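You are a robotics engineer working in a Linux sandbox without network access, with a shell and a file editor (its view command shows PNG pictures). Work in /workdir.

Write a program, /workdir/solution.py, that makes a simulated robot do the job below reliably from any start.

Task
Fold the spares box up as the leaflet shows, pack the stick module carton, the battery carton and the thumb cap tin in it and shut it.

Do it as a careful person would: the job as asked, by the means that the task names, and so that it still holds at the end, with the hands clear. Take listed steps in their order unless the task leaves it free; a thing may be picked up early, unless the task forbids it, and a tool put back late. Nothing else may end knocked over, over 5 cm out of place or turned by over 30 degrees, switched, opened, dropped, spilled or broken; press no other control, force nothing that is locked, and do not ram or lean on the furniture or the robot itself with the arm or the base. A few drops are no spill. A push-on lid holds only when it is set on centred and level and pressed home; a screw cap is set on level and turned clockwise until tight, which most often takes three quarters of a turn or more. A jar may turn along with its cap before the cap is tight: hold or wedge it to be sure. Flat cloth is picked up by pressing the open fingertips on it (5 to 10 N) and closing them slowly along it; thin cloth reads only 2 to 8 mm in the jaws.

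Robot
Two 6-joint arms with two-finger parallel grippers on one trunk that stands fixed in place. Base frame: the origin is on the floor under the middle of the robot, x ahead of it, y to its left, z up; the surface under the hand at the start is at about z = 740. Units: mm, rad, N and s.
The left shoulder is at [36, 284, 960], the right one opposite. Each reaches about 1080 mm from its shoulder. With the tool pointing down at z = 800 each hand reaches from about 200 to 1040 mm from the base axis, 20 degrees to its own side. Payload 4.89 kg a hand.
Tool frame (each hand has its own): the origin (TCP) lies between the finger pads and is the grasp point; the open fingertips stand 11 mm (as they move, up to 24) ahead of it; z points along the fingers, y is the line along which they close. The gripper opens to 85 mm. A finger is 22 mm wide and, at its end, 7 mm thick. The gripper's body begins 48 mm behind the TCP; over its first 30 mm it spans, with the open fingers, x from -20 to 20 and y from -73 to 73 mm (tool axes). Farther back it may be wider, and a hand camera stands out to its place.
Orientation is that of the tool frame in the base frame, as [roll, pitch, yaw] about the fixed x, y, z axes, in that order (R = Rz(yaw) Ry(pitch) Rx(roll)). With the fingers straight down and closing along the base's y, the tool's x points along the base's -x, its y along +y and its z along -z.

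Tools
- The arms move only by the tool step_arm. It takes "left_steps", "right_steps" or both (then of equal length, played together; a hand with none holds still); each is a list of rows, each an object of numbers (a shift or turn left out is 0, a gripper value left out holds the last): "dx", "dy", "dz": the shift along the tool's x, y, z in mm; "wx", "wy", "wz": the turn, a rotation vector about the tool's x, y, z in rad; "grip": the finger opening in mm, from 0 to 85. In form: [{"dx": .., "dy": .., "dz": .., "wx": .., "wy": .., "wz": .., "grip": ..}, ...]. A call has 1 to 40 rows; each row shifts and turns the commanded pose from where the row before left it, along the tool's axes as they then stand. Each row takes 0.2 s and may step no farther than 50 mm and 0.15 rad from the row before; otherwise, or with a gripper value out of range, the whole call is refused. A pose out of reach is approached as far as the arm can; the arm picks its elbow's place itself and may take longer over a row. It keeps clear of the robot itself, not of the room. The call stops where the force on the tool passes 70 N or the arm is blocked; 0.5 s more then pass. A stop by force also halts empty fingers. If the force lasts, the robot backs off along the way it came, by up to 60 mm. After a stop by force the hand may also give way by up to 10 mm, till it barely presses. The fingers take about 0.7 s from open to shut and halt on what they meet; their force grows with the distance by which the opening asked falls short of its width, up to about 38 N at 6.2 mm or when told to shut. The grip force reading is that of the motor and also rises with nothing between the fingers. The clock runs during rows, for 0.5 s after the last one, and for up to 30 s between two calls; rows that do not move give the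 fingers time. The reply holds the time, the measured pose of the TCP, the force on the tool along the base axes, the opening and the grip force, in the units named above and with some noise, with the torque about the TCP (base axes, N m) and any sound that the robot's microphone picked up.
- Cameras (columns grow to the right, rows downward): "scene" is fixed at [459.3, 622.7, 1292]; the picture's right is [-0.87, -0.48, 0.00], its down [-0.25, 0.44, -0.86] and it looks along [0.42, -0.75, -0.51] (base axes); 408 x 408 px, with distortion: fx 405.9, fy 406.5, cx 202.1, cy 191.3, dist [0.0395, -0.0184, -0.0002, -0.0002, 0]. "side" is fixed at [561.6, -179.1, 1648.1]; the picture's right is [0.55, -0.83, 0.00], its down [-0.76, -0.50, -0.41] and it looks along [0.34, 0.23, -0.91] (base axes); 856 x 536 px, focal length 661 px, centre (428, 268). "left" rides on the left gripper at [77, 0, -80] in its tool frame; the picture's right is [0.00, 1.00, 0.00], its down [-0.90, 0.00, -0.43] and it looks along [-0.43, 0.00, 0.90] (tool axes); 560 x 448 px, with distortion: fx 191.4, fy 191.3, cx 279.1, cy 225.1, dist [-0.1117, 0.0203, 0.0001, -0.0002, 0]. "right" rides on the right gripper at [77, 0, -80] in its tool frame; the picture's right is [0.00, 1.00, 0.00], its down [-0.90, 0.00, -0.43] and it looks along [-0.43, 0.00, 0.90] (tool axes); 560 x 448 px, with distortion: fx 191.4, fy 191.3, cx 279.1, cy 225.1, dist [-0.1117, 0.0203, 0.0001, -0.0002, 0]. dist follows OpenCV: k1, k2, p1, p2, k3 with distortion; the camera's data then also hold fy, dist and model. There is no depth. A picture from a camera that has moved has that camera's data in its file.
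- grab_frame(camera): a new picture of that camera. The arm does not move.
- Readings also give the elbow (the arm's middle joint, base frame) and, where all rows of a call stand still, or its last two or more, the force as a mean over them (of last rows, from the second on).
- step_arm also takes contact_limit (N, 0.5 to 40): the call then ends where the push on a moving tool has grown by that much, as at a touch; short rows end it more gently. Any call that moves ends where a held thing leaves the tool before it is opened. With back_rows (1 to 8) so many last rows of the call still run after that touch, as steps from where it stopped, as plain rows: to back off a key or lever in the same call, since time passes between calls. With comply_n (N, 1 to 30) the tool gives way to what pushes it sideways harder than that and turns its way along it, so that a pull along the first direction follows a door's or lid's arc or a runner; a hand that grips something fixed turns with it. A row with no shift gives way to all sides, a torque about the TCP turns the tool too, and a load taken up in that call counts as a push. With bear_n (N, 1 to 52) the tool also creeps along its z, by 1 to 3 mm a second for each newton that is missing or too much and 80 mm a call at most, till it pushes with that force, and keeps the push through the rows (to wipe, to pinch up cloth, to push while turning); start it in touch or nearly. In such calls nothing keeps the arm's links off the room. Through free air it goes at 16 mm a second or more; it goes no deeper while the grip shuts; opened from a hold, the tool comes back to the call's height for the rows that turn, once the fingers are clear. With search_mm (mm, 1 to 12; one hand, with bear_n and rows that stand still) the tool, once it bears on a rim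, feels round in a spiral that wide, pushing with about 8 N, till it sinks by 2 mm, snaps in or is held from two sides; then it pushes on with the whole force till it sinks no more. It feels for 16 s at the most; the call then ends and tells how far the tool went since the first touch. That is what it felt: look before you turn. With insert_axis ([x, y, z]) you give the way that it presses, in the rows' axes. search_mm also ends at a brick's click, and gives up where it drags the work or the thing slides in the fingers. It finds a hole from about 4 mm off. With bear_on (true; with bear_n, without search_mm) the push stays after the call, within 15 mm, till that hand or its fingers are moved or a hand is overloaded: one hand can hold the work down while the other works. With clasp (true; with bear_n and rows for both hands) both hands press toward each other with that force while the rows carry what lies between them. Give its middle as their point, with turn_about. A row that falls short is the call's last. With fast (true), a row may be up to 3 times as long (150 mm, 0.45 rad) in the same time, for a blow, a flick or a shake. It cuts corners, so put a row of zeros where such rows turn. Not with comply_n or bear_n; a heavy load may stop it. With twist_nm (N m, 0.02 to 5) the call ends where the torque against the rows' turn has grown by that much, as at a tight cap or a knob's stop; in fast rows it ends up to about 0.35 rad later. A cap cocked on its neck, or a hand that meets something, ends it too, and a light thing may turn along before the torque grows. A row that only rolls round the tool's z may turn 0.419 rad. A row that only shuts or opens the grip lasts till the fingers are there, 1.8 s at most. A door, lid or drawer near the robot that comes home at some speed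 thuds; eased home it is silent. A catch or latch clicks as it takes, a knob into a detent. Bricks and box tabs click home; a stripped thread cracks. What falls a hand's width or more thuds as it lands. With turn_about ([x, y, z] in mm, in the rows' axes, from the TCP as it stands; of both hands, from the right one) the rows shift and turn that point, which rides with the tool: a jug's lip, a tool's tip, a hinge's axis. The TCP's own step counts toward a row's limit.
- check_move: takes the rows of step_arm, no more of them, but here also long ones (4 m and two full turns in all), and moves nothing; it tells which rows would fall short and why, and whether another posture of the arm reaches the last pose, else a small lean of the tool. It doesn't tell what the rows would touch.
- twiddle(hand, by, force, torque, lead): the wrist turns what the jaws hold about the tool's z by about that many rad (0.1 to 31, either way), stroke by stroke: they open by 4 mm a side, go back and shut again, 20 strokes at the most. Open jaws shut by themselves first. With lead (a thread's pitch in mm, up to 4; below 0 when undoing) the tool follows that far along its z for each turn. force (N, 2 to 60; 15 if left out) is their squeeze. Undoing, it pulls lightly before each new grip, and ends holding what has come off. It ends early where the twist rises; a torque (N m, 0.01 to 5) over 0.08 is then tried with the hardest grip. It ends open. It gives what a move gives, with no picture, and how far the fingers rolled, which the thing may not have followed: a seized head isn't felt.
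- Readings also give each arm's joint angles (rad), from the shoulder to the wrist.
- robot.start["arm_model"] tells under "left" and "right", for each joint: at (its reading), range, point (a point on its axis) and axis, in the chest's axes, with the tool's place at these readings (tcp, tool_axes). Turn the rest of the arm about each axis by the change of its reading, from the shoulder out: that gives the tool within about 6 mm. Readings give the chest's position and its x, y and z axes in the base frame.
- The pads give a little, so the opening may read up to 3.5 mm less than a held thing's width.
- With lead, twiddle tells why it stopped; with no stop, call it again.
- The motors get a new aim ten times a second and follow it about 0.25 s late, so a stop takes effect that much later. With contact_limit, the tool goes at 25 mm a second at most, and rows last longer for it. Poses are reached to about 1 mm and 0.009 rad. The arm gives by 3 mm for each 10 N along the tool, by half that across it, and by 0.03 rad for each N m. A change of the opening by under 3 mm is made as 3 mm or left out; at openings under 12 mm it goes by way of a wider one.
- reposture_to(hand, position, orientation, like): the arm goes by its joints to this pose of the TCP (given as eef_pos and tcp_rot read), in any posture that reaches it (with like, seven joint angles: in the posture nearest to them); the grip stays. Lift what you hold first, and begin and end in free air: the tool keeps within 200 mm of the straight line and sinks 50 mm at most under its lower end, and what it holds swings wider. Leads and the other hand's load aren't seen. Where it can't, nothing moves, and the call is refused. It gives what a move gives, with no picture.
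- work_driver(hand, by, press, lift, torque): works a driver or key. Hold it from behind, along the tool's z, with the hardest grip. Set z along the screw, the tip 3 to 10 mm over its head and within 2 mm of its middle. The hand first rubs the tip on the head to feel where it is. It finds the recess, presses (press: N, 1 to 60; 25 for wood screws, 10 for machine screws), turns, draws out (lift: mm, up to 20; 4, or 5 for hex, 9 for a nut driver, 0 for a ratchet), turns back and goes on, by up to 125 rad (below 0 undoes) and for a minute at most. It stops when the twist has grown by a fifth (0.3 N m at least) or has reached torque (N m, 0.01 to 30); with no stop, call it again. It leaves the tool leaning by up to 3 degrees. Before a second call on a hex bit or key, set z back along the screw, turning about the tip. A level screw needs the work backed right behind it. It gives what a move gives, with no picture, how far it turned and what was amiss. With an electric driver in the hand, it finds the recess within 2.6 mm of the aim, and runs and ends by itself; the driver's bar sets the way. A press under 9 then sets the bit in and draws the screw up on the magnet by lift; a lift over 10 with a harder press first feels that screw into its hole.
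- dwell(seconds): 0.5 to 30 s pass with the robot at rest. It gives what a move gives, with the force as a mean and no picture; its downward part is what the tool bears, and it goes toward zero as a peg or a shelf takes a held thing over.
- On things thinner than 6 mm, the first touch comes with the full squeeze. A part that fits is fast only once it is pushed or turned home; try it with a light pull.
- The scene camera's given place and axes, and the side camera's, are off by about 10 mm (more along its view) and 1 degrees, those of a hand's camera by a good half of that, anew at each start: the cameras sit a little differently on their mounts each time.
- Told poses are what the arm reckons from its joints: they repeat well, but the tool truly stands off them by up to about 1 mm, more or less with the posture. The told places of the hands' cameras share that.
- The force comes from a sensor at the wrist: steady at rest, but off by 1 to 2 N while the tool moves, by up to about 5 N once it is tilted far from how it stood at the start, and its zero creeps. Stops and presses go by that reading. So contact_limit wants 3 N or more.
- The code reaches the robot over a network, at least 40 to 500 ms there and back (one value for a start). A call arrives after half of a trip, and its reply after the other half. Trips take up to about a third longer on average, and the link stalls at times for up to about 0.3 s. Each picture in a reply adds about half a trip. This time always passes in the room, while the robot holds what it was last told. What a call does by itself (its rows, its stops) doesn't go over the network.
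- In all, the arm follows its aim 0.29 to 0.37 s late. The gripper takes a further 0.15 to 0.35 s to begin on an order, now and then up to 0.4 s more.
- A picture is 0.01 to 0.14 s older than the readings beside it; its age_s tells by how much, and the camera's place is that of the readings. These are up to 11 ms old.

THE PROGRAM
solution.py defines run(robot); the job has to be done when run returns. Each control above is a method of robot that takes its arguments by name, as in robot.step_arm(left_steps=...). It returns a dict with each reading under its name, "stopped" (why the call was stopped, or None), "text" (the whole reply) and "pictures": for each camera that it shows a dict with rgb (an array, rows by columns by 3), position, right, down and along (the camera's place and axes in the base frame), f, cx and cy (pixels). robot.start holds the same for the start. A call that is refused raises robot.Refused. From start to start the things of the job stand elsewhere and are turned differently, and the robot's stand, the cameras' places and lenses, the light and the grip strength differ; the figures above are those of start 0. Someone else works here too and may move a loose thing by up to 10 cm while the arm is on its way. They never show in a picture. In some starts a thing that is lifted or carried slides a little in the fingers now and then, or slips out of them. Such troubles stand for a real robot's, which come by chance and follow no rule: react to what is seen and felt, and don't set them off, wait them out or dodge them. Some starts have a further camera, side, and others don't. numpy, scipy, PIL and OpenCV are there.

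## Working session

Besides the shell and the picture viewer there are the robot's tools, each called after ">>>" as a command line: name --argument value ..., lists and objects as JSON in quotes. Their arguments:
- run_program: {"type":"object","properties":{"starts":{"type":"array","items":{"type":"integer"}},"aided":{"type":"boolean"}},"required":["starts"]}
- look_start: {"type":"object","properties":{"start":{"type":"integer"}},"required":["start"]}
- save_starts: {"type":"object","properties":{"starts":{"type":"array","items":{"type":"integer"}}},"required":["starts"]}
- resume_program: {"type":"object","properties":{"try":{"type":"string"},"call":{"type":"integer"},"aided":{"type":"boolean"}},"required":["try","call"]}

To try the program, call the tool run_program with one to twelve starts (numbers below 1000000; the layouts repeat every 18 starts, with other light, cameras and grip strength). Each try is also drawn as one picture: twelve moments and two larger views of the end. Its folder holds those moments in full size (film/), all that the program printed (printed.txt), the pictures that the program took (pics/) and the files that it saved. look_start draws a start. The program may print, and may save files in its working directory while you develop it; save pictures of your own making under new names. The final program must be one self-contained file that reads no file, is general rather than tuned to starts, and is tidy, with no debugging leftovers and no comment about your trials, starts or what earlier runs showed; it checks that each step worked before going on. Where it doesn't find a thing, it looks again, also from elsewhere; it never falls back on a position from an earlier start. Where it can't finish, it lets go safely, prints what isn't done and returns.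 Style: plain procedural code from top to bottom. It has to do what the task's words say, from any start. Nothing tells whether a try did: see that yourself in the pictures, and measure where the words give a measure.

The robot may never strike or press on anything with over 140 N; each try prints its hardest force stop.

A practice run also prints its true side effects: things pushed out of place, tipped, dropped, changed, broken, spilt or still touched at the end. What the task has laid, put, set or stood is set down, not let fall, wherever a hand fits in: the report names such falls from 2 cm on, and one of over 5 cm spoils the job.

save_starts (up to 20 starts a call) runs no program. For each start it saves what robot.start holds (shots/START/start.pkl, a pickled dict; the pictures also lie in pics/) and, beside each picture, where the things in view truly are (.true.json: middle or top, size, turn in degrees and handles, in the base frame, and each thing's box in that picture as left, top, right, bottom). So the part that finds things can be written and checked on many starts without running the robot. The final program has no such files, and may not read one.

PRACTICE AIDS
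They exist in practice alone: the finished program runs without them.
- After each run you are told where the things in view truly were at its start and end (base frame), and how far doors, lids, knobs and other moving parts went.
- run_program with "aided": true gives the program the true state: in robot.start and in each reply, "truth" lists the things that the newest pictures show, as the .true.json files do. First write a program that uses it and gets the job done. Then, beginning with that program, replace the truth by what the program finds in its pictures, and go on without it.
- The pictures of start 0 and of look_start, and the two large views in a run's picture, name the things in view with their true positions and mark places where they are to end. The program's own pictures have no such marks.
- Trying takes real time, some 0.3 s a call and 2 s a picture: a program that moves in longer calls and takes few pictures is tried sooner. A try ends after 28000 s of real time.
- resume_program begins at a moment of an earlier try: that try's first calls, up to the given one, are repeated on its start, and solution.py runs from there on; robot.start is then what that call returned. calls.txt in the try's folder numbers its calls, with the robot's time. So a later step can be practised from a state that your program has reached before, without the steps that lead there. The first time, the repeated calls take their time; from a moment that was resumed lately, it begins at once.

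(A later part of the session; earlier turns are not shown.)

>>> run_program --starts '[1032,1033,1034,1035,1036,1037]'

```text
start 1032: the program ran to its end; ended at 987 s after 445 calls; force stops 0; side effects: none; picture: runs/084_start1032/film.png
truly, at the start (base frame, mm): spares box middle [767.0, 40.0, 741.0], turned -94.0 degrees; stick module carton middle [768.0, 233.0, 750.0], turned -97.0 degrees; spares box inside top [769.0, 40.0, 743.0], turned -94.0 degrees; battery carton middle [1019.0, 203.0, 749.0], turned -86.0 degrees; thumb cap tin middle [939.0, -161.0, 750.0], turned -85.0 degrees; spares box right front ear middle [675.0, -62.0, 741.0], turned to -0.0 degrees (shut 90.0, open 0.0); spares box right side middle [760.0, -68.0, 741.0], turned to 0.0 degrees (shut 90.0, open 0.0); polishing cloth middle [883.0, -466.0, 762.0], its own corners [[820.0, -409.0, 746.0], [797.0, -496.0, 743.0], [939.0, -435.0, 745.0], [926.0, -403.0, 748.0]], 26% lying open; spares box left front ear middle [690.0, 154.0, 741.0], turned to -0.0 degrees (shut 90.0, open 0.0); spares box right back ear middle [842.0, -74.0, 741.0], turned to 0.0 degrees (shut 90.0, open 0.0); spares box inner wall middle [635.0, 49.0, 741.0], turned to 0.0 degrees (shut 90.0, open 0.0); spares box wall top middle [659.0, 47.0, 741.0], turned to -0.0 degrees (shut 90.0, open 0.0); spares box front wall middle [684.0, 46.0, 741.0], turned to -0.0 degrees (shut 90.0, open 0.0); spares box left side middle [775.0, 148.0, 741.0], turned to 0.0 degrees (shut 90.0, open 0.0)
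truly, at the end (base frame, mm): spares box middle [712.0, 13.0, 741.0], turned 0.0 degrees; stick module carton middle [663.0, 19.0, 753.0], turned -91.0 degrees; spares box inside top [712.0, 15.0, 743.0], turned 0.0 degrees; battery carton middle [711.0, 20.0, 752.0], turned -91.0 degrees; thumb cap tin middle [758.0, 20.0, 753.0], turned 5.0 degrees; spares box wall top middle [712.0, -46.0, 785.0], turned to 88.7 degrees (shut 90.0, open 0.0); spares box front wall middle [712.0, -49.0, 763.0], turned to 89.3 degrees (shut 90.0, open 0.0); spares box inner wall middle [712.0, -42.0, 764.0], turned to 90.3 degrees (shut 90.0, open 0.0); spares box lid flap middle [712.0, -37.0, 766.0], turned to 86.1 degrees (shut 90.0, open 0.0); spares box left front ear middle [653.0, -45.0, 763.0], turned to 89.5 degrees (shut 90.0, open 0.0); spares box right front ear middle [772.0, -46.0, 763.0], turned to 89.5 degrees (shut 90.0, open 0.0); spares box back wall middle [713.0, 76.0, 763.0], turned to 87.1 degrees (shut 90.0, open 0.0); spares box left back ear middle [650.0, 72.0, 763.0], turned to 89.3 degrees (shut 90.0, open 0.0); spares box right back ear middle [775.0, 71.0, 763.0], turned to 89.3 degrees (shut 90.0, open 0.0); spares box lid middle [712.0, 20.0, 784.0], turned to 93.4 degrees (shut 90.0, open 0.0); spares box left lid wing middle [631.0, 18.0, 768.0], turned to 91.3 degrees (shut 90.0, open 0.0)
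truly, parts that move: spares box right front ear turns from 90 (shut) to 0 (open) degrees: -0 at the start, -27.9 to 153.5 on the way, 89.5 at the end; spares box right side turns from 90 (shut) to 0 (open) degrees: 0 at the start, -0.1 to 146.5 on the way, 89.9 at the end; spares box left front ear turns from 90 (shut) to 0 (open) degrees: -0 at the start, -28 to 154.1 on the way, 89.5 at the end; spares box right back ear turns from 90 (shut) to 0 (open) degrees: 0 at the start, -27.9 to 150.9 on the way, 89.3 at the end; spares box inner wall turns from 90 (shut) to 0 (open) degrees: 0 at the start, 0 to 114.2 on the way, 90.3 at the end; spares box wall top turns from 90 (shut) to 0 (open) degrees: -0 at the start, -0 to 89.5 on the way, 88.7 at the end; spares box front wall turns from 90 (shut) to 0 (open) degrees: -0 at the start, -1.8 to 90.7 on the way, 89.3 at the end; spares box left side turns from 90 (shut) to 0 (open) degrees: 0 at the start, 0 to 146.7 on the way, 89.5 at the end
The box is folded, packed and shut.

start 1033: the program ran to its end; ended at 1175 s after 446 calls; force stops 0; side effects: none; picture: runs/084_start1033/film.png
truly, at the start (base frame, mm): spares box middle [774.0, -35.0, 741.0], turned -82.0 degrees; stick module carton middle [837.0, 244.0, 750.0], turned -94.0 degrees; spares box inside top [776.0, -34.0, 743.0], turned -82.0 degrees; battery carton middle [959.0, 176.0, 749.0], turned -59.0 degrees; thumb cap tin middle [937.0, -183.0, 750.0], turned -109.0 degrees; blue lead middle [808.0, 414.0, 742.0]; blue video plug middle [917.0, 369.0, 746.0], turned -90.0 degrees; spares box inner wall middle [643.0, -52.0, 741.0], turned to 0.0 degrees (shut 90.0, open 0.0); spares box right front ear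 middle [704.0, -153.0, 741.0], turned to -0.0 degrees (shut 90.0, open 0.0); blue video plug middle [917.0, 461.0, 746.0], turned -90.0 degrees; spares box wall top middle [667.0, -49.0, 741.0], turned to -0.0 degrees (shut 90.0, open 0.0); spares box front wall middle [692.0, -46.0, 741.0], turned to -0.0 degrees (shut 90.0, open 0.0); red barrel plug middle [917.0, 522.0, 746.0], turned -90.0 degrees; spares box right side middle [789.0, -142.0, 741.0], turned to 0.0 degrees (shut 90.0, open 0.0); spares box left front ear middle [675.0, 61.0, 741.0], turned to -0.0 degrees (shut 90.0, open 0.0); spares box left side middle [760.0, 73.0, 741.0], turned to 0.0 degrees (shut 90.0, open 0.0)
truly, at the end (base frame, mm): spares box middle [711.0, 13.0, 741.0], turned 0.0 degrees; stick module carton middle [661.0, 21.0, 753.0], turned -90.0 degrees; spares box inside top [711.0, 14.0, 743.0], turned 0.0 degrees; battery carton middle [710.0, 22.0, 752.0], turned -90.0 degrees; thumb cap tin middle [757.0, 19.0, 753.0], turned -18.0 degrees; spares box wall top middle [711.0, -46.0, 784.0], turned to 92.4 degrees (shut 90.0, open 0.0); spares box front wall middle [711.0, -49.0, 763.0], turned to 89.3 degrees (shut 90.0, open 0.0); spares box inner wall middle [711.0, -42.0, 763.0], turned to 86.7 degrees (shut 90.0, open 0.0); spares box lid flap middle [711.0, -38.0, 767.0], turned to 86.3 degrees (shut 90.0, open 0.0); spares box left front ear middle [651.0, -46.0, 763.0], turned to 89.5 degrees (shut 90.0, open 0.0); spares box right front ear middle [770.0, -46.0, 763.0], turned to 89.5 degrees (shut 90.0, open 0.0); spares box back wall middle [711.0, 75.0, 763.0], turned to 87.0 degrees (shut 90.0, open 0.0); spares box left back ear middle [649.0, 71.0, 763.0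], turned to 89.3 degrees (shut 90.0, open 0.0); spares box right back ear middle [773.0, 71.0, 763.0], turned to 89.3 degrees (shut 90.0, open 0.0); spares box lid middle [711.0, 20.0, 784.0], turned to 93.1 degrees (shut 90.0, open 0.0); spares box left lid wing middle [629.0, 17.0, 769.0], turned to 92.1 degrees (shut 90.0, open 0.0)
truly, parts that move: spares box inner wall turns from 90 (shut) to 0 (open) degrees: 0 at the start, 0 to 114.6 on the way, 86.7 at the end; spares box right front ear turns from 90 (shut) to 0 (open) degrees: -0 at the start, -27.8 to 153.3 on the way, 89.5 at the end; spares box wall top turns from 90 (shut) to 0 (open) degrees: -0 at the start, -0 to 95.1 on the way, 92.4 at the end; spares box front wall turns from 90 (shut) to 0 (open) degrees: -0 at the start, -1.8 to 90.7 on the way, 89.3 at the end; spares box right side turns from 90 (shut) to 0 (open) degrees: 0 at the start, 0 to 146.1 on the way, 89.8 at the end; spares box left front ear turns from 90 (shut) to 0 (open) degrees: -0 at the start, -27.9 to 153.5 on the way, 89.5 at the end; spares box left side turns from 90 (shut) to 0 (open) degrees: 0 at the start, -0.1 to 146.1 on the way, 89.8 at the end; spares box left back ear turns from 90 (shut) to 0 (open) degrees: 0 at the start, -27.9 to 150.1 on the way, 89.3 at the end
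The box is folded, packed and shut.

start 1034: the program ran to its end; ended at 985 s after 446 calls; force stops 0; side effects: none; picture: runs/084_start1034/film.png
truly, at the start (base frame, mm): spares box middle [785.0, 26.0, 741.0], turned -104.0 degrees; stick module carton middle [785.0, 231.0, 750.0], turned -65.0 degrees; spares box inside top [787.0, 25.0, 743.0], turned -104.0 degrees; battery carton middle [941.0, 164.0, 749.0], turned -102.0 degrees; thumb cap tin middle [905.0, -186.0, 750.0], turned -83.0 degrees; spares box right front ear middle [676.0, -58.0, 741.0], turned to -0.0 degrees (shut 90.0, open 0.0); spares box right side middle [759.0, -79.0, 741.0], turned to 0.0 degrees (shut 90.0, open 0.0); spares box inner wall middle [657.0, 58.0, 741.0], turned to 0.0 degrees (shut 90.0, open 0.0); spares box left front ear middle [729.0, 151.0, 741.0], turned to -0.0 degrees (shut 90.0, open 0.0); spares box wall top middle [681.0, 52.0, 741.0], turned to -0.0 degrees (shut 90.0, open 0.0); spares box front wall middle [705.0, 46.0, 741.0], turned to -0.0 degrees (shut 90.0, open 0.0); spares box right back ear middle [839.0, -99.0, 741.0], turned to 0.0 degrees (shut 90.0, open 0.0); spares box left side middle [812.0, 131.0, 741.0], turned to 0.0 degrees (shut 90.0, open 0.0); polishing cloth middle [883.0, -466.0, 762.0], its own corners [[820.0, -409.0, 746.0], [797.0, -496.0, 743.0], [939.0, -435.0, 745.0], [926.0, -403.0, 748.0]], 26% lying open
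truly, at the end (base frame, mm): spares box middle [711.0, 11.0, 741.0], turned 0.0 degrees; stick module carton middle [663.0, 18.0, 753.0], turned -91.0 degrees; spares box inside top [711.0, 13.0, 743.0], turned 0.0 degrees; battery carton middle [708.0, 19.0, 752.0], turned -90.0 degrees; thumb cap tin middle [758.0, 19.0, 753.0], turned 7.0 degrees; spares box wall top middle [710.0, -48.0, 785.0], turned to 88.9 degrees (shut 90.0, open 0.0); spares box front wall middle [710.0, -51.0, 763.0], turned to 89.3 degrees (shut 90.0, open 0.0); spares box inner wall middle [710.0, -44.0, 763.0], turned to 90.1 degrees (shut 90.0, open 0.0); spares box lid flap middle [710.0, -39.0, 767.0], turned to 86.4 degrees (shut 90.0, open 0.0); spares box right front ear middle [770.0, -48.0, 763.0], turned to 89.5 degrees (shut 90.0, open 0.0); spares box left front ear middle [651.0, -47.0, 763.0], turned to 89.5 degrees (shut 90.0, open 0.0); spares box back wall middle [711.0, 74.0, 763.0], turned to 87.0 degrees (shut 90.0, open 0.0); spares box right back ear middle [773.0, 69.0, 763.0], turned to 89.3 degrees (shut 90.0, open 0.0); spares box left back ear middle [649.0, 70.0, 763.0], turned to 89.3 degrees (shut 90.0, open 0.0); spares box lid middle [711.0, 18.0, 784.0], turned to 93.0 degrees (shut 90.0, open 0.0); spares box right lid wing middle [792.0, 15.0, 769.0], turned to 92.5 degrees (shut 90.0, open 0.0)
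truly, parts that move: spares box right front ear turns from 90 (shut) to 0 (open) degrees: -0 at the start, -27.7 to 153.1 on the way, 89.5 at the end; spares box right side turns from 90 (shut) to 0 (open) degrees: 0 at the start, -0.1 to 146.1 on the way, 89.8 at the end; spares box inner wall turns from 90 (shut) to 0 (open) degrees: 0 at the start, 0 to 115.1 on the way, 90.1 at the end; spares box left front ear turns from 90 (shut) to 0 (open) degrees: -0 at the start, -27.9 to 153.4 on the way, 89.5 at the end; spares box wall top turns from 90 (shut) to 0 (open) degrees: -0 at the start, -0 to 90.4 on the way, 88.9 at the end; spares box front wall turns from 90 (shut) to 0 (open) degrees: -0 at the start, -1.8 to 90.7 on the way, 89.3 at the end; spares box right back ear turns from 90 (shut) to 0 (open) degrees: 0 at the start, -27.7 to 150.8 on the way, 89.3 at the end; spares box left side turns from 90 (shut) to 0 (open) degrees: 0 at the start, 0 to 146.5 on the way, 89.8 at the end
The box is folded, packed and shut.

start 1035: the program ran to its end; ended at 1045 s after 464 calls; force stops 0; side effects: none; picture: runs/084_start1035/film.png
truly, at the start (base frame, mm): spares box middle [760.0, -22.0, 741.0], turned -85.0 degrees; stick module carton middle [811.0, 169.0, 750.0], turned -59.0 degrees; spares box inside top [761.0, -22.0, 743.0], turned -85.0 degrees; battery carton middle [1000.0, 187.0, 749.0], turned -115.0 degrees; thumb cap tin middle [867.0, -190.0, 750.0], turned -93.0 degrees; spares box left front ear middle [666.0, 78.0, 741.0], turned to -0.0 degrees (shut 90.0, open 0.0); spares box left side middle [751.0, 85.0, 741.0], turned to 0.0 degrees (shut 90.0, open 0.0); spares box inner wall middle [627.0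, -33.0, 741.0], turned to 0.0 degrees (shut 90.0, open 0.0); spares box wall top middle [652.0, -31.0, 741.0], turned to -0.0 degrees (shut 90.0, open 0.0); spares box left back ear middle [833.0, 92.0, 741.0], turned to 0.0 degrees (shut 90.0, open 0.0); spares box front wall middle [677.0, -29.0, 741.0], turned to -0.0 degrees (shut 90.0, open 0.0); blue lead middle [808.0, 415.0, 742.0]; spares box right front ear middle [683.0, -137.0, 741.0], turned to -0.0 degrees (shut 90.0, open 0.0); spares box right side middle [768.0, -130.0, 741.0], turned to 0.0 degrees (shut 90.0, open 0.0); blue video plug middle [916.0, 369.0, 746.0], turned -90.0 degrees; spares box left lid wing middle [915.0, 88.0, 741.0], turned to 0.0 degrees (shut 90.0, open 0.0)
truly, at the end (base frame, mm): spares box middle [711.0, 13.0, 741.0], turned 0.0 degrees; stick module carton middle [661.0, 19.0, 753.0], turned -90.0 degrees; spares box inside top [711.0, 14.0, 743.0], turned 0.0 degrees; battery carton middle [708.0, 21.0, 752.0], turned -90.0 degrees; thumb cap tin middle [757.0, 18.0, 753.0], turned -3.0 degrees; spares box wall top middle [711.0, -46.0, 784.0], turned to 93.1 degrees (shut 90.0, open 0.0); spares box front wall middle [711.0, -49.0, 763.0], turned to 89.3 degrees (shut 90.0, open 0.0); spares box inner wall middle [711.0, -42.0, 763.0], turned to 86.0 degrees (shut 90.0, open 0.0); spares box lid flap middle [711.0, -38.0, 766.0], turned to 85.9 degrees (shut 90.0, open 0.0); spares box left front ear middle [652.0, -46.0, 763.0], turned to 89.5 degrees (shut 90.0, open 0.0); spares box right front ear middle [770.0, -46.0, 763.0], turned to 89.5 degrees (shut 90.0, open 0.0); spares box back wall middle [711.0, 75.0, 763.0], turned to 87.1 degrees (shut 90.0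, open 0.0); spares box left back ear middle [649.0, 71.0, 763.0], turned to 89.3 degrees (shut 90.0, open 0.0); spares box right back ear middle [773.0, 71.0, 763.0], turned to 89.3 degrees (shut 90.0, open 0.0); spares box lid middle [711.0, 20.0, 784.0], turned to 93.5 degrees (shut 90.0, open 0.0); spares box left lid wing middle [630.0, 17.0, 768.0], turned to 92.0 degrees (shut 90.0, open 0.0)
truly, parts that move: spares box left front ear turns from 90 (shut) to 0 (open) degrees: -0 at the start, -27.9 to 154.7 on the way, 89.5 at the end; spares box left side turns from 90 (shut) to 0 (open) degrees: 0 at the start, -0.1 to 146.6 on the way, 89.8 at the end; spares box inner wall turns from 90 (shut) to 0 (open) degrees: 0 at the start, 0 to 113.5 on the way, 86 at the end; spares box wall top turns from 90 (shut) to 0 (open) degrees: -0 at the start, -0 to 95.2 on the way, 93.1 at the end; spares box left back ear turns from 90 (shut) to 0 (open) degrees: 0 at the start, -27.9 to 151.6 on the way, 89.3 at the end; spares box front wall turns from 90 (shut) to 0 (open) degrees: -0 at the start, -1.8 to 90.7 on the way, 89.3 at the end; spares box right front ear turns from 90 (shut) to 0 (open) degrees: -0 at the start, -26.4 to 153.6 on the way, 89.5 at the end; spares box right side turns from 90 (shut) to 0 (open) degrees: 0 at the start, 0 to 145.5 on the way, 90.2 at the end
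The box is folded, packed and shut.

start 1036: the program ran to its end; ended at 1021 s after 455 calls; force stops 0; side effects: none; picture: runs/084_start1036/film.png
truly, at the start (base frame, mm): spares box middle [765.0, 54.0, 741.0], turned -90.0 degrees; stick module carton middle [871.0, 221.0, 750.0], turned -94.0 degrees; spares box inside top [766.0, 54.0, 743.0], turned -90.0 degrees; battery carton middle [932.0, 238.0, 749.0], turned -82.0 degrees; thumb cap tin middle [955.0, -141.0, 750.0], turned -81.0 degrees; spares box left front ear middle [679.0, 162.0, 741.0], turned to -0.0 degrees (shut 90.0, open 0.0); spares box left side middle [765.0, 162.0, 741.0], turned to 0.0 degrees (shut 90.0, open 0.0); spares box right front ear middle [679.0, -54.0, 741.0], turned to -0.0 degrees (shut 90.0, open 0.0); spares box right side middle [765.0, -54.0, 741.0], turned to 0.0 degrees (shut 90.0, open 0.0); polishing cloth middle [883.0, -466.0, 762.0], its own corners [[820.0, -409.0, 746.0], [797.0, -496.0, 743.0], [939.0, -435.0, 745.0], [926.0, -403.0, 748.0]], 26% lying open; blue lead middle [808.0, 414.0, 742.0]; spares box right back ear middle [847.0, -54.0, 741.0], turned to 0.0 degrees (shut 90.0, open 0.0); spares box inner wall middle [632.0, 54.0, 741.0], turned to 0.0 degrees (shut 90.0, open 0.0); spares box wall top middle [656.0, 54.0, 741.0], turned to -0.0 degrees (shut 90.0, open 0.0); spares box front wall middle [681.0, 54.0, 741.0], turned to -0.0 degrees (shut 90.0, open 0.0); spares box left back ear middle [847.0, 162.0, 741.0], turned to 0.0 degrees (shut 90.0, open 0.0)
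truly, at the end (base frame, mm): spares box middle [711.0, 9.0, 741.0], turned 0.0 degrees; stick module carton middle [660.0, 17.0, 753.0], turned -90.0 degrees; spares box inside top [711.0, 11.0, 743.0], turned 0.0 degrees; battery carton middle [710.0, 17.0, 752.0], turned -90.0 degrees; thumb cap tin middle [757.0, 15.0, 753.0], turned 11.0 degrees; spares box wall top middle [711.0, -49.0, 784.0], turned to 92.4 degrees (shut 90.0, open 0.0); spares box front wall middle [711.0, -52.0, 763.0], turned to 89.3 degrees (shut 90.0, open 0.0); spares box inner wall middle [711.0, -45.0, 763.0], turned to 86.7 degrees (shut 90.0, open 0.0); spares box lid flap middle [711.0, -41.0, 767.0], turned to 86.2 degrees (shut 90.0, open 0.0); spares box left front ear middle [652.0, -49.0, 763.0], turned to 89.5 degrees (shut 90.0, open 0.0); spares box right front ear middle [771.0, -49.0, 763.0], turned to 89.5 degrees (shut 90.0, open 0.0); spares box back wall middle [711.0, 72.0, 763.0], turned to 87.1 degrees (shut 90.0, open 0.0); spares box left back ear middle [649.0, 68.0, 763.0], turned to 89.3 degrees (shut 90.0, open 0.0); spares box right back ear middle [773.0, 68.0, 763.0], turned to 89.3 degrees (shut 90.0, open 0.0); spares box lid middle [711.0, 17.0, 784.0], turned to 93.2 degrees (shut 90.0, open 0.0); spares box left lid wing middle [630.0, 14.0, 768.0], turned to 92.2 degrees (shut 90.0, open 0.0)
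truly, parts that move: spares box left front ear turns from 90 (shut) to 0 (open) degrees: -0 at the start, -27.9 to 153.5 on the way, 89.5 at the end; spares box left side turns from 90 (shut) to 0 (open) degrees: 0 at the start, 0 to 146.6 on the way, 90.1 at the end; spares box right front ear turns from 90 (shut) to 0 (open) degrees: -0 at the start, -26.6 to 154.4 on the way, 89.5 at the end; spares box right side turns from 90 (shut) to 0 (open) degrees: 0 at the start, -0.1 to 145.6 on the way, 89.9 at the end; spares box right back ear turns from 90 (shut) to 0 (open) degrees: 0 at the start, -26.6 to 151.3 on the way, 89.3 at the end; spares box inner wall turns from 90 (shut) to 0 (open) degrees: 0 at the start, 0 to 115.1 on the way, 86.7 at the end; spares box wall top turns from 90 (shut) to 0 (open) degrees: -0 at the start, -0 to 95.1 on the way, 92.4 at the end; spares box front wall turns from 90 (shut) to 0 (open) degrees: -0 at the start, -1.8 to 90.8 on the way, 89.3 at the end
The box is folded, packed and shut.

start 1037: the program ran to its end; ended at 991 s after 472 calls; force stops 0; side effects: none; picture: runs/084_start1037/film.png
truly, at the start (base frame, mm): spares box middle [782.0, -45.0, 741.0], turned -81.0 degrees; stick module carton middle [826.0, 170.0, 750.0], turned -69.0 degrees; spares box inside top [784.0, -45.0, 743.0], turned -81.0 degrees; battery carton middle [1000.0, 131.0, 749.0], turned -81.0 degrees; thumb cap tin middle [938.0, -192.0, 750.0], turned -94.0 degrees; spares box right front ear middle [714.0, -164.0, 741.0], turned to -0.0 degrees (shut 90.0, open 0.0); blue lead middle [808.0, 414.0, 742.0]; spares box left front ear middle [682.0, 49.0, 741.0], turned to -0.0 degrees (shut 90.0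, open 0.0); spares box inner wall middle [651.0, -65.0, 741.0], turned to 0.0 degrees (shut 90.0, open 0.0); spares box left side middle [766.0, 62.0, 741.0], turned to 0.0 degrees (shut 90.0, open 0.0); spares box right side middle [799.0, -152.0, 741.0], turned to 0.0 degrees (shut 90.0, open 0.0); spares box wall top middle [675.0, -61.0, 741.0], turned to -0.0 degrees (shut 90.0, open 0.0); spares box front wall middle [700.0, -57.0, 741.0], turned to -0.0 degrees (shut 90.0, open 0.0); blue video plug middle [917.0, 369.0, 746.0], turned -90.0 degrees; spares box left back ear middle [848.0, 74.0, 741.0], turned to 0.0 degrees (shut 90.0, open 0.0); polishing cloth middle [883.0, -466.0, 762.0], its own corners [[820.0, -409.0, 746.0], [797.0, -496.0, 743.0], [939.0, -435.0, 745.0], [926.0, -403.0, 748.0]], 26% lying open
truly, at the end (base frame, mm): spares box middle [712.0, 12.0, 741.0], turned 0.0 degrees; stick module carton middle [663.0, 18.0, 753.0], turned -90.0 degrees; spares box inside top [712.0, 13.0, 743.0], turned 0.0 degrees; battery carton middle [711.0, 20.0, 752.0], turned -90.0 degrees; thumb cap tin middle [758.0, 19.0, 753.0], turned 8.0 degrees; spares box wall top middle [713.0, -47.0, 784.0], turned to 92.6 degrees (shut 90.0, open 0.0); spares box front wall middle [713.0, -50.0, 763.0], turned to 89.3 degrees (shut 90.0, open 0.0); spares box inner wall middle [712.0, -43.0, 763.0], turned to 86.5 degrees (shut 90.0, open 0.0); spares box lid flap middle [712.0, -39.0, 767.0], turned to 86.2 degrees (shut 90.0, open 0.0); spares box left front ear middle [653.0, -47.0, 763.0], turned to 89.5 degrees (shut 90.0, open 0.0); spares box right front ear middle [772.0, -46.0, 763.0], turned to 89.5 degrees (shut 90.0, open 0.0); spares box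 back wall middle [712.0, 74.0, 763.0], turned to 87.1 degrees (shut 90.0, open 0.0); spares box right back ear middle [774.0, 71.0, 763.0], turned to 89.3 degrees (shut 90.0, open 0.0); spares box left back ear middle [650.0, 70.0, 763.0], turned to 89.4 degrees (shut 90.0, open 0.0); spares box lid middle [712.0, 19.0, 784.0], turned to 93.2 degrees (shut 90.0, open 0.0); spares box left lid wing middle [631.0, 16.0, 768.0], turned to 91.8 degrees (shut 90.0, open 0.0)
truly, parts that move: spares box right front ear turns from 90 (shut) to 0 (open) degrees: -0 at the start, -27.9 to 154.5 on the way, 89.5 at the end; spares box left front ear turns from 90 (shut) to 0 (open) degrees: -0 at the start, -27.9 to 153.2 on the way, 89.5 at the end; spares box inner wall turns from 90 (shut) to 0 (open) degrees: 0 at the start, 0 to 111.5 on the way, 86.5 at the end; spares box left side turns from 90 (shut) to 0 (open) degrees: 0 at the start, -0.1 to 146.6 on the way, 90.3 at the end; spares box right side turns from 90 (shut) to 0 (open) degrees: 0 at the start, 0 to 146.5 on the way, 89.7 at the end; spares box wall top turns from 90 (shut) to 0 (open) degrees: -0 at the start, -0 to 94.4 on the way, 92.6 at the end; spares box front wall turns from 90 (shut) to 0 (open) degrees: -0 at the start, -1.8 to 90.7 on the way, 89.3 at the end; spares box left back ear turns from 90 (shut) to 0 (open) degrees: 0 at the start, -27.9 to 150.4 on the way, 89.4 at the end
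The box is folded, packed and shut.
```

>>> run_program --starts '[1038,1039,1040,1041,1042,1043]'

```text
start 1038: the program ran to its end; ended at 1091 s after 425 calls; force stops 0; side effects: none; picture: runs/085_start1038/film.png
truly, at the start (base frame, mm): spares box middle [761.0, -21.0, 741.0], turned -69.0 degrees; stick module carton middle [781.0, 205.0, 750.0], turned -108.0 degrees; spares box inside top [762.0, -20.0, 743.0], turned -69.0 degrees; battery carton middle [962.0, 204.0, 749.0], turned -66.0 degrees; thumb cap tin middle [889.0, -180.0, 750.0], turned -58.0 degrees; spares box inner wall middle [637.0, -68.0, 741.0], turned to 0.0 degrees (shut 90.0, open 0.0); spares box right front ear middle [719.0, -152.0, 741.0], turned to -0.0 degrees (shut 90.0, open 0.0); spares box wall top middle [659.0, -59.0, 741.0], turned to -0.0 degrees (shut 90.0, open 0.0); spares box front wall middle [683.0, -51.0, 741.0], turned to -0.0 degrees (shut 90.0, open 0.0); spares box right side middle [799.0, -122.0, 741.0], turned to 0.0 degrees (shut 90.0, open 0.0); spares box left front ear middle [642.0, 50.0, 741.0], turned to -0.0 degrees (shut 90.0, open 0.0); blue lead middle [808.0, 414.0, 742.0]; spares box left side middle [722.0, 80.0, 741.0], turned to 0.0 degrees (shut 90.0, open 0.0); spares box left back ear middle [799.0, 109.0, 741.0], turned to 0.0 degrees (shut 90.0, open 0.0); spares box right back ear middle [876.0, -92.0, 741.0], turned to 0.0 degrees (shut 90.0, open 0.0); spares box back wall middle [838.0, 9.0, 741.0], turned to -0.0 degrees (shut 90.0, open 0.0)
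truly, at the end (base frame, mm): spares box middle [712.0, 13.0, 741.0], turned 0.0 degrees; stick module carton middle [661.0, 21.0, 753.0], turned -90.0 degrees; spares box inside top [712.0, 14.0, 743.0], turned 0.0 degrees; battery carton middle [710.0, 20.0, 752.0], turned -90.0 degrees; thumb cap tin middle [759.0, 20.0, 753.0], turned 33.0 degrees; spares box wall top middle [712.0, -46.0, 784.0], turned to 92.6 degrees (shut 90.0, open 0.0); spares box front wall middle [712.0, -49.0, 763.0], turned to 89.3 degrees (shut 90.0, open 0.0); spares box inner wall middle [712.0, -42.0, 763.0], turned to 86.5 degrees (shut 90.0, open 0.0); spares box lid flap middle [712.0, -38.0, 766.0], turned to 86.0 degrees (shut 90.0, open 0.0); spares box left front ear middle [653.0, -46.0, 763.0], turned to 89.5 degrees (shut 90.0, open 0.0); spares box right front ear middle [772.0, -46.0, 763.0], turned to 89.5 degrees (shut 90.0, open 0.0); spares box back wall middle [712.0, 75.0, 763.0], turned to 87.1 degrees (shut 90.0, open 0.0); spares box right back ear middle [774.0, 71.0, 763.0], turned to 89.3 degrees (shut 90.0, open 0.0); spares box left back ear middle [650.0, 71.0, 763.0], turned to 89.3 degrees (shut 90.0, open 0.0); spares box lid middle [712.0, 20.0, 784.0], turned to 93.5 degrees (shut 90.0, open 0.0); spares box left lid wing middle [631.0, 17.0, 768.0], turned to 92.1 degrees (shut 90.0, open 0.0)
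truly, parts that move: spares box inner wall turns from 90 (shut) to 0 (open) degrees: 0 at the start, 0 to 113.9 on the way, 86.5 at the end; spares box right front ear turns from 90 (shut) to 0 (open) degrees: -0 at the start, -27.9 to 154.3 on the way, 89.5 at the end; spares box wall top turns from 90 (shut) to 0 (open) degrees: -0 at the start, -0 to 94.9 on the way, 92.6 at the end; spares box front wall turns from 90 (shut) to 0 (open) degrees: -0 at the start, -1.8 to 90.8 on the way, 89.3 at the end; spares box right side turns from 90 (shut) to 0 (open) degrees: 0 at the start, 0 to 146.4 on the way, 89.6 at the end; spares box left front ear turns from 90 (shut) to 0 (open) degrees: -0 at the start, -27.9 to 153.5 on the way, 89.5 at the end; spares box left side turns from 90 (shut) to 0 (open) degrees: 0 at the start, -0.1 to 146.4 on the way, 89.9 at the end; spares box left back ear turns from 90 (shut) to 0 (open) degrees: 0 at the start, -27.9 to 151.4 on the way, 89.3 at the end
The box is folded, packed and shut.

start 1039: the program ran to its end; ended at 937 s after 448 calls; force stops 0; side effects: none; picture: runs/085_start1039/film.png
truly, at the start (base frame, mm): spares box middle [777.0, 62.0, 741.0], turned -118.0 degrees; stick module carton middle [864.0, 220.0, 750.0], turned -101.0 degrees; spares box inside top [778.0, 61.0, 743.0], turned -118.0 degrees; battery carton middle [950.0, 176.0, 749.0], turned -82.0 degrees; thumb cap tin middle [829.0, -181.0, 750.0], turned -114.0 degrees; blue lead middle [808.0, 414.0, 742.0]; spares box left front ear middle [752.0, 198.0, 741.0], turned to -0.0 degrees (shut 90.0, open 0.0); spares box inner wall middle [660.0, 125.0, 741.0], turned to 0.0 degrees (shut 90.0, open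 0.0); spares box wall top middle [681.0, 113.0, 741.0], turned to -0.0 degrees (shut 90.0, open 0.0); blue video plug middle [917.0, 369.0, 746.0], turned -90.0 degrees; spares box left side middle [828.0, 158.0, 741.0], turned to 0.0 degrees (shut 90.0, open 0.0); spares box front wall middle [703.0, 101.0, 741.0], turned to -0.0 degrees (shut 90.0, open 0.0); blue video plug middle [917.0, 461.0, 746.0], turned -90.0 degrees; spares box right back ear middle [799.0, -72.0, 741.0], turned to 0.0 degrees (shut 90.0, open 0.0); spares box right side middle [726.0, -33.0, 741.0], turned to 0.0 degrees (shut 90.0, open 0.0); red barrel plug middle [917.0, 522.0, 746.0], turned -90.0 degrees
truly, at the end (base frame, mm): spares box middle [713.0, 14.0, 741.0], turned 0.0 degrees; stick module carton middle [662.0, 20.0, 753.0], turned -90.0 degrees; spares box inside top [713.0, 16.0, 743.0], turned 0.0 degrees; battery carton middle [709.0, 22.0, 752.0], turned -91.0 degrees; thumb cap tin middle [759.0, 20.0, 753.0], turned -36.0 degrees; spares box wall top middle [712.0, -45.0, 784.0], turned to 92.5 degrees (shut 90.0, open 0.0); spares box front wall middle [712.0, -48.0, 763.0], turned to 89.3 degrees (shut 90.0, open 0.0); spares box inner wall middle [712.0, -41.0, 763.0], turned to 86.6 degrees (shut 90.0, open 0.0); spares box lid flap middle [712.0, -36.0, 766.0], turned to 86.0 degrees (shut 90.0, open 0.0); spares box left front ear middle [653.0, -44.0, 763.0], turned to 89.5 degrees (shut 90.0, open 0.0); spares box right front ear middle [772.0, -44.0, 763.0], turned to 89.5 degrees (shut 90.0, open 0.0); spares box back wall middle [713.0, 77.0, 763.0], turned to 87.1 degrees (shut 90.0, open 0.0); spares box lid middle [713.0, 21.0, 784.0], turned to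 93.4 degrees (shut 90.0, open 0.0); spares box left back ear middle [650.0, 73.0, 763.0], turned to 89.3 degrees (shut 90.0, open 0.0); spares box right back ear middle [775.0, 72.0, 763.0], turned to 89.3 degrees (shut 90.0, open 0.0); spares box left lid wing middle [631.0, 19.0, 768.0], turned to 91.6 degrees (shut 90.0, open 0.0)
truly, parts that move: spares box left front ear turns from 90 (shut) to 0 (open) degrees: -0 at the start, -27.9 to 154.3 on the way, 89.5 at the end; spares box inner wall turns from 90 (shut) to 0 (open) degrees: 0 at the start, 0 to 112.7 on the way, 86.6 at the end; spares box wall top turns from 90 (shut) to 0 (open) degrees: -0 at the start, -0 to 95.1 on the way, 92.5 at the end; spares box left side turns from 90 (shut) to 0 (open) degrees: 0 at the start, 0 to 146.5 on the way, 89.8 at the end; spares box front wall turns from 90 (shut) to 0 (open) degrees: -0 at the start, -1.8 to 91.3 on the way, 89.3 at the end; spares box right back ear turns from 90 (shut) to 0 (open) degrees: 0 at the start, -27.8 to 150.3 on the way, 89.3 at the end; spares box right side turns from 90 (shut) to 0 (open) degrees: 0 at the start, -0.1 to 146.1 on the way, 90.1 at the end; spares box right front ear turns from 90 (shut) to 0 (open) degrees: -0 at the start, -27.8 to 153.1 on the way, 89.5 at the end
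The box is folded, packed and shut.

start 1040: the program ran to its end; ended at 984 s after 448 calls; force stops 0; side effects: none; picture: runs/085_start1040/film.png
truly, at the start (base frame, mm): spares box middle [744.0, 28.0, 741.0], turned -109.0 degrees; stick module carton middle [880.0, 191.0, 750.0], turned -109.0 degrees; spares box inside top [745.0, 28.0, 743.0], turned -109.0 degrees; battery carton middle [1019.0, 151.0, 749.0], turned -121.0 degrees; thumb cap tin middle [1021.0, -101.0, 750.0], turned -91.0 degrees; blue lead middle [808.0, 414.0, 742.0]; spares box left front ear middle [698.0, 158.0, 741.0], turned to -0.0 degrees (shut 90.0, open 0.0); spares box right front ear middle [628.0, -46.0, 741.0], turned to -0.0 degrees (shut 90.0, open 0.0); spares box right side middle [708.0, -74.0, 741.0], turned to 0.0 degrees (shut 90.0, open 0.0); spares box left side middle [779.0, 131.0, 741.0], turned to 0.0 degrees (shut 90.0, open 0.0); blue video plug middle [917.0, 369.0, 746.0], turned -90.0 degrees; spares box right back ear middle [786.0, -101.0, 741.0], turned to 0.0 degrees (shut 90.0, open 0.0); spares box inner wall middle [618.0, 72.0, 741.0], turned to -0.0 degrees (shut 90.0, open 0.0); spares box wall top middle [641.0, 64.0, 741.0], turned to -0.0 degrees (shut 90.0, open 0.0); blue video plug middle [917.0, 461.0, 746.0], turned -90.0 degrees; spares box front wall middle [665.0, 56.0, 741.0], turned to -0.0 degrees (shut 90.0, open 0.0)
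truly, at the end (base frame, mm): spares box middle [712.0, 11.0, 741.0], turned 0.0 degrees; stick module carton middle [663.0, 18.0, 753.0], turned -89.0 degrees; spares box inside top [712.0, 12.0, 743.0], turned 0.0 degrees; battery carton middle [710.0, 18.0, 752.0], turned -90.0 degrees; thumb cap tin middle [758.0, 19.0, 753.0], turned -2.0 degrees; spares box wall top middle [712.0, -48.0, 784.0], turned to 92.5 degrees (shut 90.0, open 0.0); spares box front wall middle [712.0, -51.0, 763.0], turned to 89.3 degrees (shut 90.0, open 0.0); spares box inner wall middle [712.0, -44.0, 763.0], turned to 86.6 degrees (shut 90.0, open 0.0); spares box lid flap middle [712.0, -39.0, 767.0], turned to 86.3 degrees (shut 90.0, open 0.0); spares box right front ear middle [771.0, -48.0, 763.0], turned to 89.5 degrees (shut 90.0, open 0.0); spares box left front ear middle [653.0, -48.0, 763.0], turned to 89.5 degrees (shut 90.0, open 0.0); spares box back wall middle [712.0, 73.0, 763.0], turned to 87.0 degrees (shut 90.0, open 0.0); spares box right back ear middle [774.0, 69.0, 763.0], turned to 89.3 degrees (shut 90.0, open 0.0); spares box left back ear middle [650.0, 69.0, 763.0], turned to 89.3 degrees (shut 90.0, open 0.0); spares box lid middle [712.0, 18.0, 784.0], turned to 93.1 degrees (shut 90.0, open 0.0); spares box right lid wing middle [793.0, 16.0, 768.0], turned to 92.3 degrees (shut 90.0, open 0.0)
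truly, parts that move: spares box left front ear turns from 90 (shut) to 0 (open) degrees: -0 at the start, -27.9 to 153.1 on the way, 89.5 at the end; spares box right front ear turns from 90 (shut) to 0 (open) degrees: -0 at the start, -26.9 to 154.8 on the way, 89.5 at the end; spares box right side turns from 90 (shut) to 0 (open) degrees: 0 at the start, -0.1 to 145.7 on the way, 89.8 at the end; spares box left side turns from 90 (shut) to 0 (open) degrees: 0 at the start, 0 to 146.5 on the way, 89.9 at the end; spares box right back ear turns from 90 (shut) to 0 (open) degrees: 0 at the start, -26.8 to 149.9 on the way, 89.3 at the end; spares box inner wall turns from 90 (shut) to 0 (open) degrees: -0 at the start, -0 to 116.2 on the way, 86.6 at the end; spares box wall top turns from 90 (shut) to 0 (open) degrees: -0 at the start, -0 to 95.1 on the way, 92.5 at the end; spares box front wall turns from 90 (shut) to 0 (open) degrees: -0 at the start, -1.8 to 90.7 on the way, 89.3 at the end
The box is folded, packed and shut.

start 1041: the program ran to its end; ended at 1066 s after 454 calls; force stops 0; side effects: none; picture: runs/085_start1041/film.png
truly, at the start (base frame, mm): spares box middle [757.0, 30.0, 741.0], turned -75.0 degrees; stick module carton middle [772.0, 221.0, 750.0], turned -65.0 degrees; spares box inside top [758.0, 30.0, 743.0], turned -75.0 degrees; battery carton middle [1007.0, 192.0, 749.0], turned -71.0 degrees; thumb cap tin middle [916.0, -128.0, 750.0], turned -71.0 degrees; spares box inner wall middle [629.0, -5.0, 741.0], turned to -0.0 degrees (shut 90.0, open 0.0); spares box right front ear middle [703.0, -97.0, 741.0], turned to -0.0 degrees (shut 90.0, open 0.0); spares box wall top middle [653.0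, 1.0, 741.0], turned to -0.0 degrees (shut 90.0, open 0.0); blue lead middle [808.0, 414.0, 742.0]; spares box front wall middle [676.0, 8.0, 741.0], turned to -0.0 degrees (shut 90.0, open 0.0); spares box left side middle [728.0, 134.0, 741.0], turned to 0.0 degrees (shut 90.0, open 0.0); spares box left front ear middle [646.0, 111.0, 741.0], turned to -0.0 degrees (shut 90.0, open 0.0); spares box left back ear middle [808.0, 156.0, 741.0], turned to 0.0 degrees (shut 90.0, open 0.0); spares box right side middle [786.0, -74.0, 741.0], turned to 0.0 degrees (shut 90.0, open 0.0); blue video plug middle [917.0, 369.0, 746.0], turned -90.0 degrees; spares box left lid wing middle [889.0, 168.0, 741.0], turned to 0.0 degrees (shut 90.0, open 0.0)
truly, at the end (base frame, mm): spares box middle [713.0, 14.0, 741.0], turned 0.0 degrees; stick module carton middle [663.0, 20.0, 753.0], turned 89.0 degrees; spares box inside top [713.0, 16.0, 743.0], turned 0.0 degrees; battery carton middle [710.0, 21.0, 752.0], turned -91.0 degrees; thumb cap tin middle [760.0, 21.0, 753.0], turned 20.0 degrees; spares box wall top middle [713.0, -45.0, 784.0], turned to 92.4 degrees (shut 90.0, open 0.0); spares box front wall middle [713.0, -48.0, 763.0], turned to 89.3 degrees (shut 90.0, open 0.0); spares box inner wall middle [713.0, -41.0, 763.0], turned to 86.7 degrees (shut 90.0, open 0.0); spares box lid flap middle [713.0, -36.0, 767.0], turned to 86.3 degrees (shut 90.0, open 0.0); spares box right front ear middle [772.0, -45.0, 763.0], turned to 89.5 degrees (shut 90.0, open 0.0); spares box left front ear middle [653.0, -44.0, 763.0], turned to 89.5 degrees (shut 90.0, open 0.0); spares box back wall middle [713.0, 77.0, 763.0], turned to 87.0 degrees (shut 90.0, open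 0.0); spares box right back ear middle [775.0, 72.0, 763.0], turned to 89.3 degrees (shut 90.0, open 0.0); spares box left back ear middle [651.0, 73.0, 763.0], turned to 89.3 degrees (shut 90.0, open 0.0); spares box lid middle [713.0, 21.0, 784.0], turned to 93.1 degrees (shut 90.0, open 0.0); spares box right lid wing middle [795.0, 18.0, 768.0], turned to 90.8 degrees (shut 90.0, open 0.0)
truly, parts that move: spares box inner wall turns from 90 (shut) to 0 (open) degrees: -0 at the start, -0 to 114 on the way, 86.7 at the end; spares box right front ear turns from 90 (shut) to 0 (open) degrees: -0 at the start, -26.8 to 153.7 on the way, 89.5 at the end; spares box wall top turns from 90 (shut) to 0 (open) degrees: -0 at the start, -0 to 94.2 on the way, 92.4 at the end; spares box front wall turns from 90 (shut) to 0 (open) degrees: -0 at the start, -1.8 to 90.7 on the way, 89.3 at the end; spares box left side turns from 90 (shut) to 0 (open) degrees: 0 at the start, 0 to 146.5 on the way, 90.1 at the end; spares box left front ear turns from 90 (shut) to 0 (open) degrees: -0 at the start, -27.9 to 153.7 on the way, 89.5 at the end; spares box left back ear turns from 90 (shut) to 0 (open) degrees: 0 at the start, -27.9 to 150.9 on the way, 89.3 at the end; spares box right side turns from 90 (shut) to 0 (open) degrees: 0 at the start, 0 to 145.7 on the way, 89.8 at the end
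The box is folded, packed and shut.

start 1042: the program ran to its end; ended at 1083 s after 459 calls; force stops 0; side effects: none; picture: runs/085_start1042/film.png
truly, at the start (base frame, mm): spares box middle [734.0, 189.0, 741.0], turned -108.0 degrees; stick module carton middle [883.0, 330.0, 750.0], turned -106.0 degrees; spares box inside top [736.0, 189.0, 743.0], turned -108.0 degrees; battery carton middle [1022.0, 226.0, 749.0], turned -92.0 degrees; thumb cap tin middle [951.0, -4.0, 750.0], turned -83.0 degrees; spares box left front ear middle [686.0, 318.0, 741.0], turned to -0.0 degrees (shut 90.0, open 0.0); spares box inner wall middle [608.0, 230.0, 741.0], turned to -0.0 degrees (shut 90.0, open 0.0); spares box wall top middle [631.0, 222.0, 741.0], turned to -0.0 degrees (shut 90.0, open 0.0); spares box front wall middle [655.0, 215.0, 741.0], turned to -0.0 degrees (shut 90.0, open 0.0); blue lead middle [808.0, 514.0, 742.0]; spares box right front ear middle [620.0, 113.0, 741.0], turned to -0.0 degrees (shut 90.0, open 0.0); spares box left side middle [767.0, 292.0, 741.0], turned to 0.0 degrees (shut 90.0, open 0.0); spares box right side middle [701.0, 86.0, 741.0], turned to 0.0 degrees (shut 90.0, open 0.0); spares box right back ear middle [779.0, 61.0, 741.0], turned to 0.0 degrees (shut 90.0, open 0.0); spares box left back ear middle [846.0, 266.0, 741.0], turned to 0.0 degrees (shut 90.0, open 0.0); blue video plug middle [917.0, 469.0, 746.0], turned -90.0 degrees
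truly, at the end (base frame, mm): spares box middle [710.0, 110.0, 741.0], turned 0.0 degrees; stick module carton middle [661.0, 118.0, 753.0], turned -90.0 degrees; spares box inside top [710.0, 112.0, 743.0], turned 0.0 degrees; battery carton middle [708.0, 118.0, 752.0], turned -90.0 degrees; thumb cap tin middle [756.0, 117.0, 753.0], turned 6.0 degrees; spares box wall top middle [710.0, 52.0, 784.0], turned to 92.6 degrees (shut 90.0, open 0.0); spares box front wall middle [710.0, 48.0, 763.0], turned to 89.3 degrees (shut 90.0, open 0.0); spares box inner wall middle [710.0, 55.0, 763.0], turned to 86.4 degrees (shut 90.0, open 0.0); spares box lid flap middle [710.0, 60.0, 767.0], turned to 86.3 degrees (shut 90.0, open 0.0); spares box right front ear middle [770.0, 52.0, 763.0], turned to 89.5 degrees (shut 90.0, open 0.0); spares box left front ear middle [651.0, 51.0, 763.0], turned to 89.5 degrees (shut 90.0, open 0.0); spares box back wall middle [710.0, 173.0, 763.0], turned to 87.0 degrees (shut 90.0, open 0.0); spares box right back ear middle [772.0, 169.0, 763.0], turned to 89.3 degrees (shut 90.0, open 0.0); spares box left back ear middle [648.0, 168.0, 763.0], turned to 89.3 degrees (shut 90.0, open 0.0); spares box lid middle [710.0, 117.0, 784.0], turned to 93.1 degrees (shut 90.0, open 0.0); spares box right lid wing middle [792.0, 115.0, 769.0], turned to 91.4 degrees (shut 90.0, open 0.0)
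truly, parts that move: spares box left front ear turns from 90 (shut) to 0 (open) degrees: -0 at the start, -27.9 to 153.7 on the way, 89.5 at the end; spares box inner wall turns from 90 (shut) to 0 (open) degrees: -0 at the start, -0 to 115.7 on the way, 86.4 at the end; spares box wall top turns from 90 (shut) to 0 (open) degrees: -0 at the start, -0 to 94.9 on the way, 92.6 at the end; spares box front wall turns from 90 (shut) to 0 (open) degrees: -0 at the start, -1.8 to 90.7 on the way, 89.3 at the end; spares box right front ear turns from 90 (shut) to 0 (open) degrees: -0 at the start, -27.6 to 153.7 on the way, 89.5 at the end; spares box left side turns from 90 (shut) to 0 (open) degrees: 0 at the start, 0 to 146.1 on the way, 89.7 at the end; spares box right side turns from 90 (shut) to 0 (open) degrees: 0 at the start, -0.1 to 146 on the way, 89.6 at the end; spares box right back ear turns from 90 (shut) to 0 (open) degrees: 0 at the start, -27.6 to 150.2 on the way, 89.3 at the end
The box is folded, packed and shut.

start 1043: the program ran to its end; ended at 991 s after 459 calls; force stops 0; side effects: none; picture: runs/085_start1043/film.png
truly, at the start (base frame, mm): spares box middle [747.0, 30.0, 741.0], turned -79.0 degrees; stick module carton middle [919.0, 222.0, 750.0], turned -109.0 degrees; spares box inside top [749.0, 30.0, 743.0], turned -79.0 degrees; battery carton middle [1002.0, 224.0, 749.0], turned -93.0 degrees; thumb cap tin middle [815.0, -136.0, 750.0], turned -74.0 degrees; spares box right front ear middle [685.0, -93.0, 741.0], turned to -0.0 degrees (shut 90.0, open 0.0); spares box left front ear middle [642.0, 118.0, 741.0], turned to -0.0 degrees (shut 90.0, open 0.0); spares box left side middle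 [725.0, 136.0, 741.0], turned to 0.0 degrees (shut 90.0, open 0.0); spares box inner wall middle [617.0, 3.0, 741.0], turned to -0.0 degrees (shut 90.0, open 0.0); spares box wall top middle [641.0, 8.0, 741.0], turned to -0.0 degrees (shut 90.0, open 0.0); spares box right side middle [768.0, -76.0, 741.0], turned to 0.0 degrees (shut 90.0, open 0.0); spares box front wall middle [665.0, 13.0, 741.0], turned to -0.0 degrees (shut 90.0, open 0.0); spares box left back ear middle [806.0, 152.0, 741.0], turned to 0.0 degrees (shut 90.0, open 0.0); blue lead middle [808.0, 414.0, 742.0]; spares box right back ear middle [849.0, -60.0, 741.0], turned to 0.0 degrees (shut 90.0, open 0.0)
truly, at the end (base frame, mm): spares box middle [712.0, 12.0, 741.0], turned 0.0 degrees; stick module carton middle [662.0, 20.0, 753.0], turned -91.0 degrees; spares box inside top [712.0, 14.0, 743.0], turned 0.0 degrees; battery carton middle [712.0, 20.0, 752.0], turned -89.0 degrees; thumb cap tin middle [758.0, 20.0, 753.0], turned 14.0 degrees; spares box wall top middle [712.0, -46.0, 784.0], turned to 94.1 degrees (shut 90.0, open 0.0); spares box front wall middle [712.0, -50.0, 763.0], turned to 89.3 degrees (shut 90.0, open 0.0); spares box inner wall middle [712.0, -43.0, 763.0], turned to 85.0 degrees (shut 90.0, open 0.0); spares box lid flap middle [712.0, -38.0, 767.0], turned to 86.1 degrees (shut 90.0, open 0.0); spares box right front ear middle [771.0, -46.0, 763.0], turned to 89.6 degrees (shut 90.0, open 0.0); spares box left front ear middle [652.0, -46.0, 763.0], turned to 89.5 degrees (shut 90.0, open 0.0); spares box back wall middle [712.0, 75.0, 763.0], turned to 87.0 degrees (shut 90.0, open 0.0); spares box left back ear middle [650.0, 71.0, 763.0], turned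 to 89.3 degrees (shut 90.0, open 0.0); spares box right back ear middle [774.0, 70.0, 763.0], turned to 89.4 degrees (shut 90.0, open 0.0); spares box lid middle [712.0, 19.0, 784.0], turned to 93.3 degrees (shut 90.0, open 0.0); spares box right lid wing middle [794.0, 17.0, 768.0], turned to 89.9 degrees (shut 90.0, open 0.0)
truly, parts that move: spares box right front ear turns from 90 (shut) to 0 (open) degrees: -0 at the start, -27.3 to 153.8 on the way, 89.6 at the end; spares box left front ear turns from 90 (shut) to 0 (open) degrees: -0 at the start, -27.9 to 154 on the way, 89.5 at the end; spares box left side turns from 90 (shut) to 0 (open) degrees: 0 at the start, 0 to 146.4 on the way, 89.7 at the end; spares box inner wall turns from 90 (shut) to 0 (open) degrees: -0 at the start, -0 to 108.8 on the way, 85 at the end; spares box wall top turns from 90 (shut) to 0 (open) degrees: -0 at the start, -0 to 97.9 on the way, 94.1 at the end; spares box right side turns from 90 (shut) to 0 (open) degrees: 0 at the start, 0 to 145.9 on the way, 90.4 at the end; spares box front wall turns from 90 (shut) to 0 (open) degrees: -0 at the start, -1.8 to 91.5 on the way, 89.3 at the end; spares box left back ear turns from 90 (shut) to 0 (open) degrees: 0 at the start, -27.9 to 150.2 on the way, 89.3 at the end
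The box is folded, packed and shut.
```

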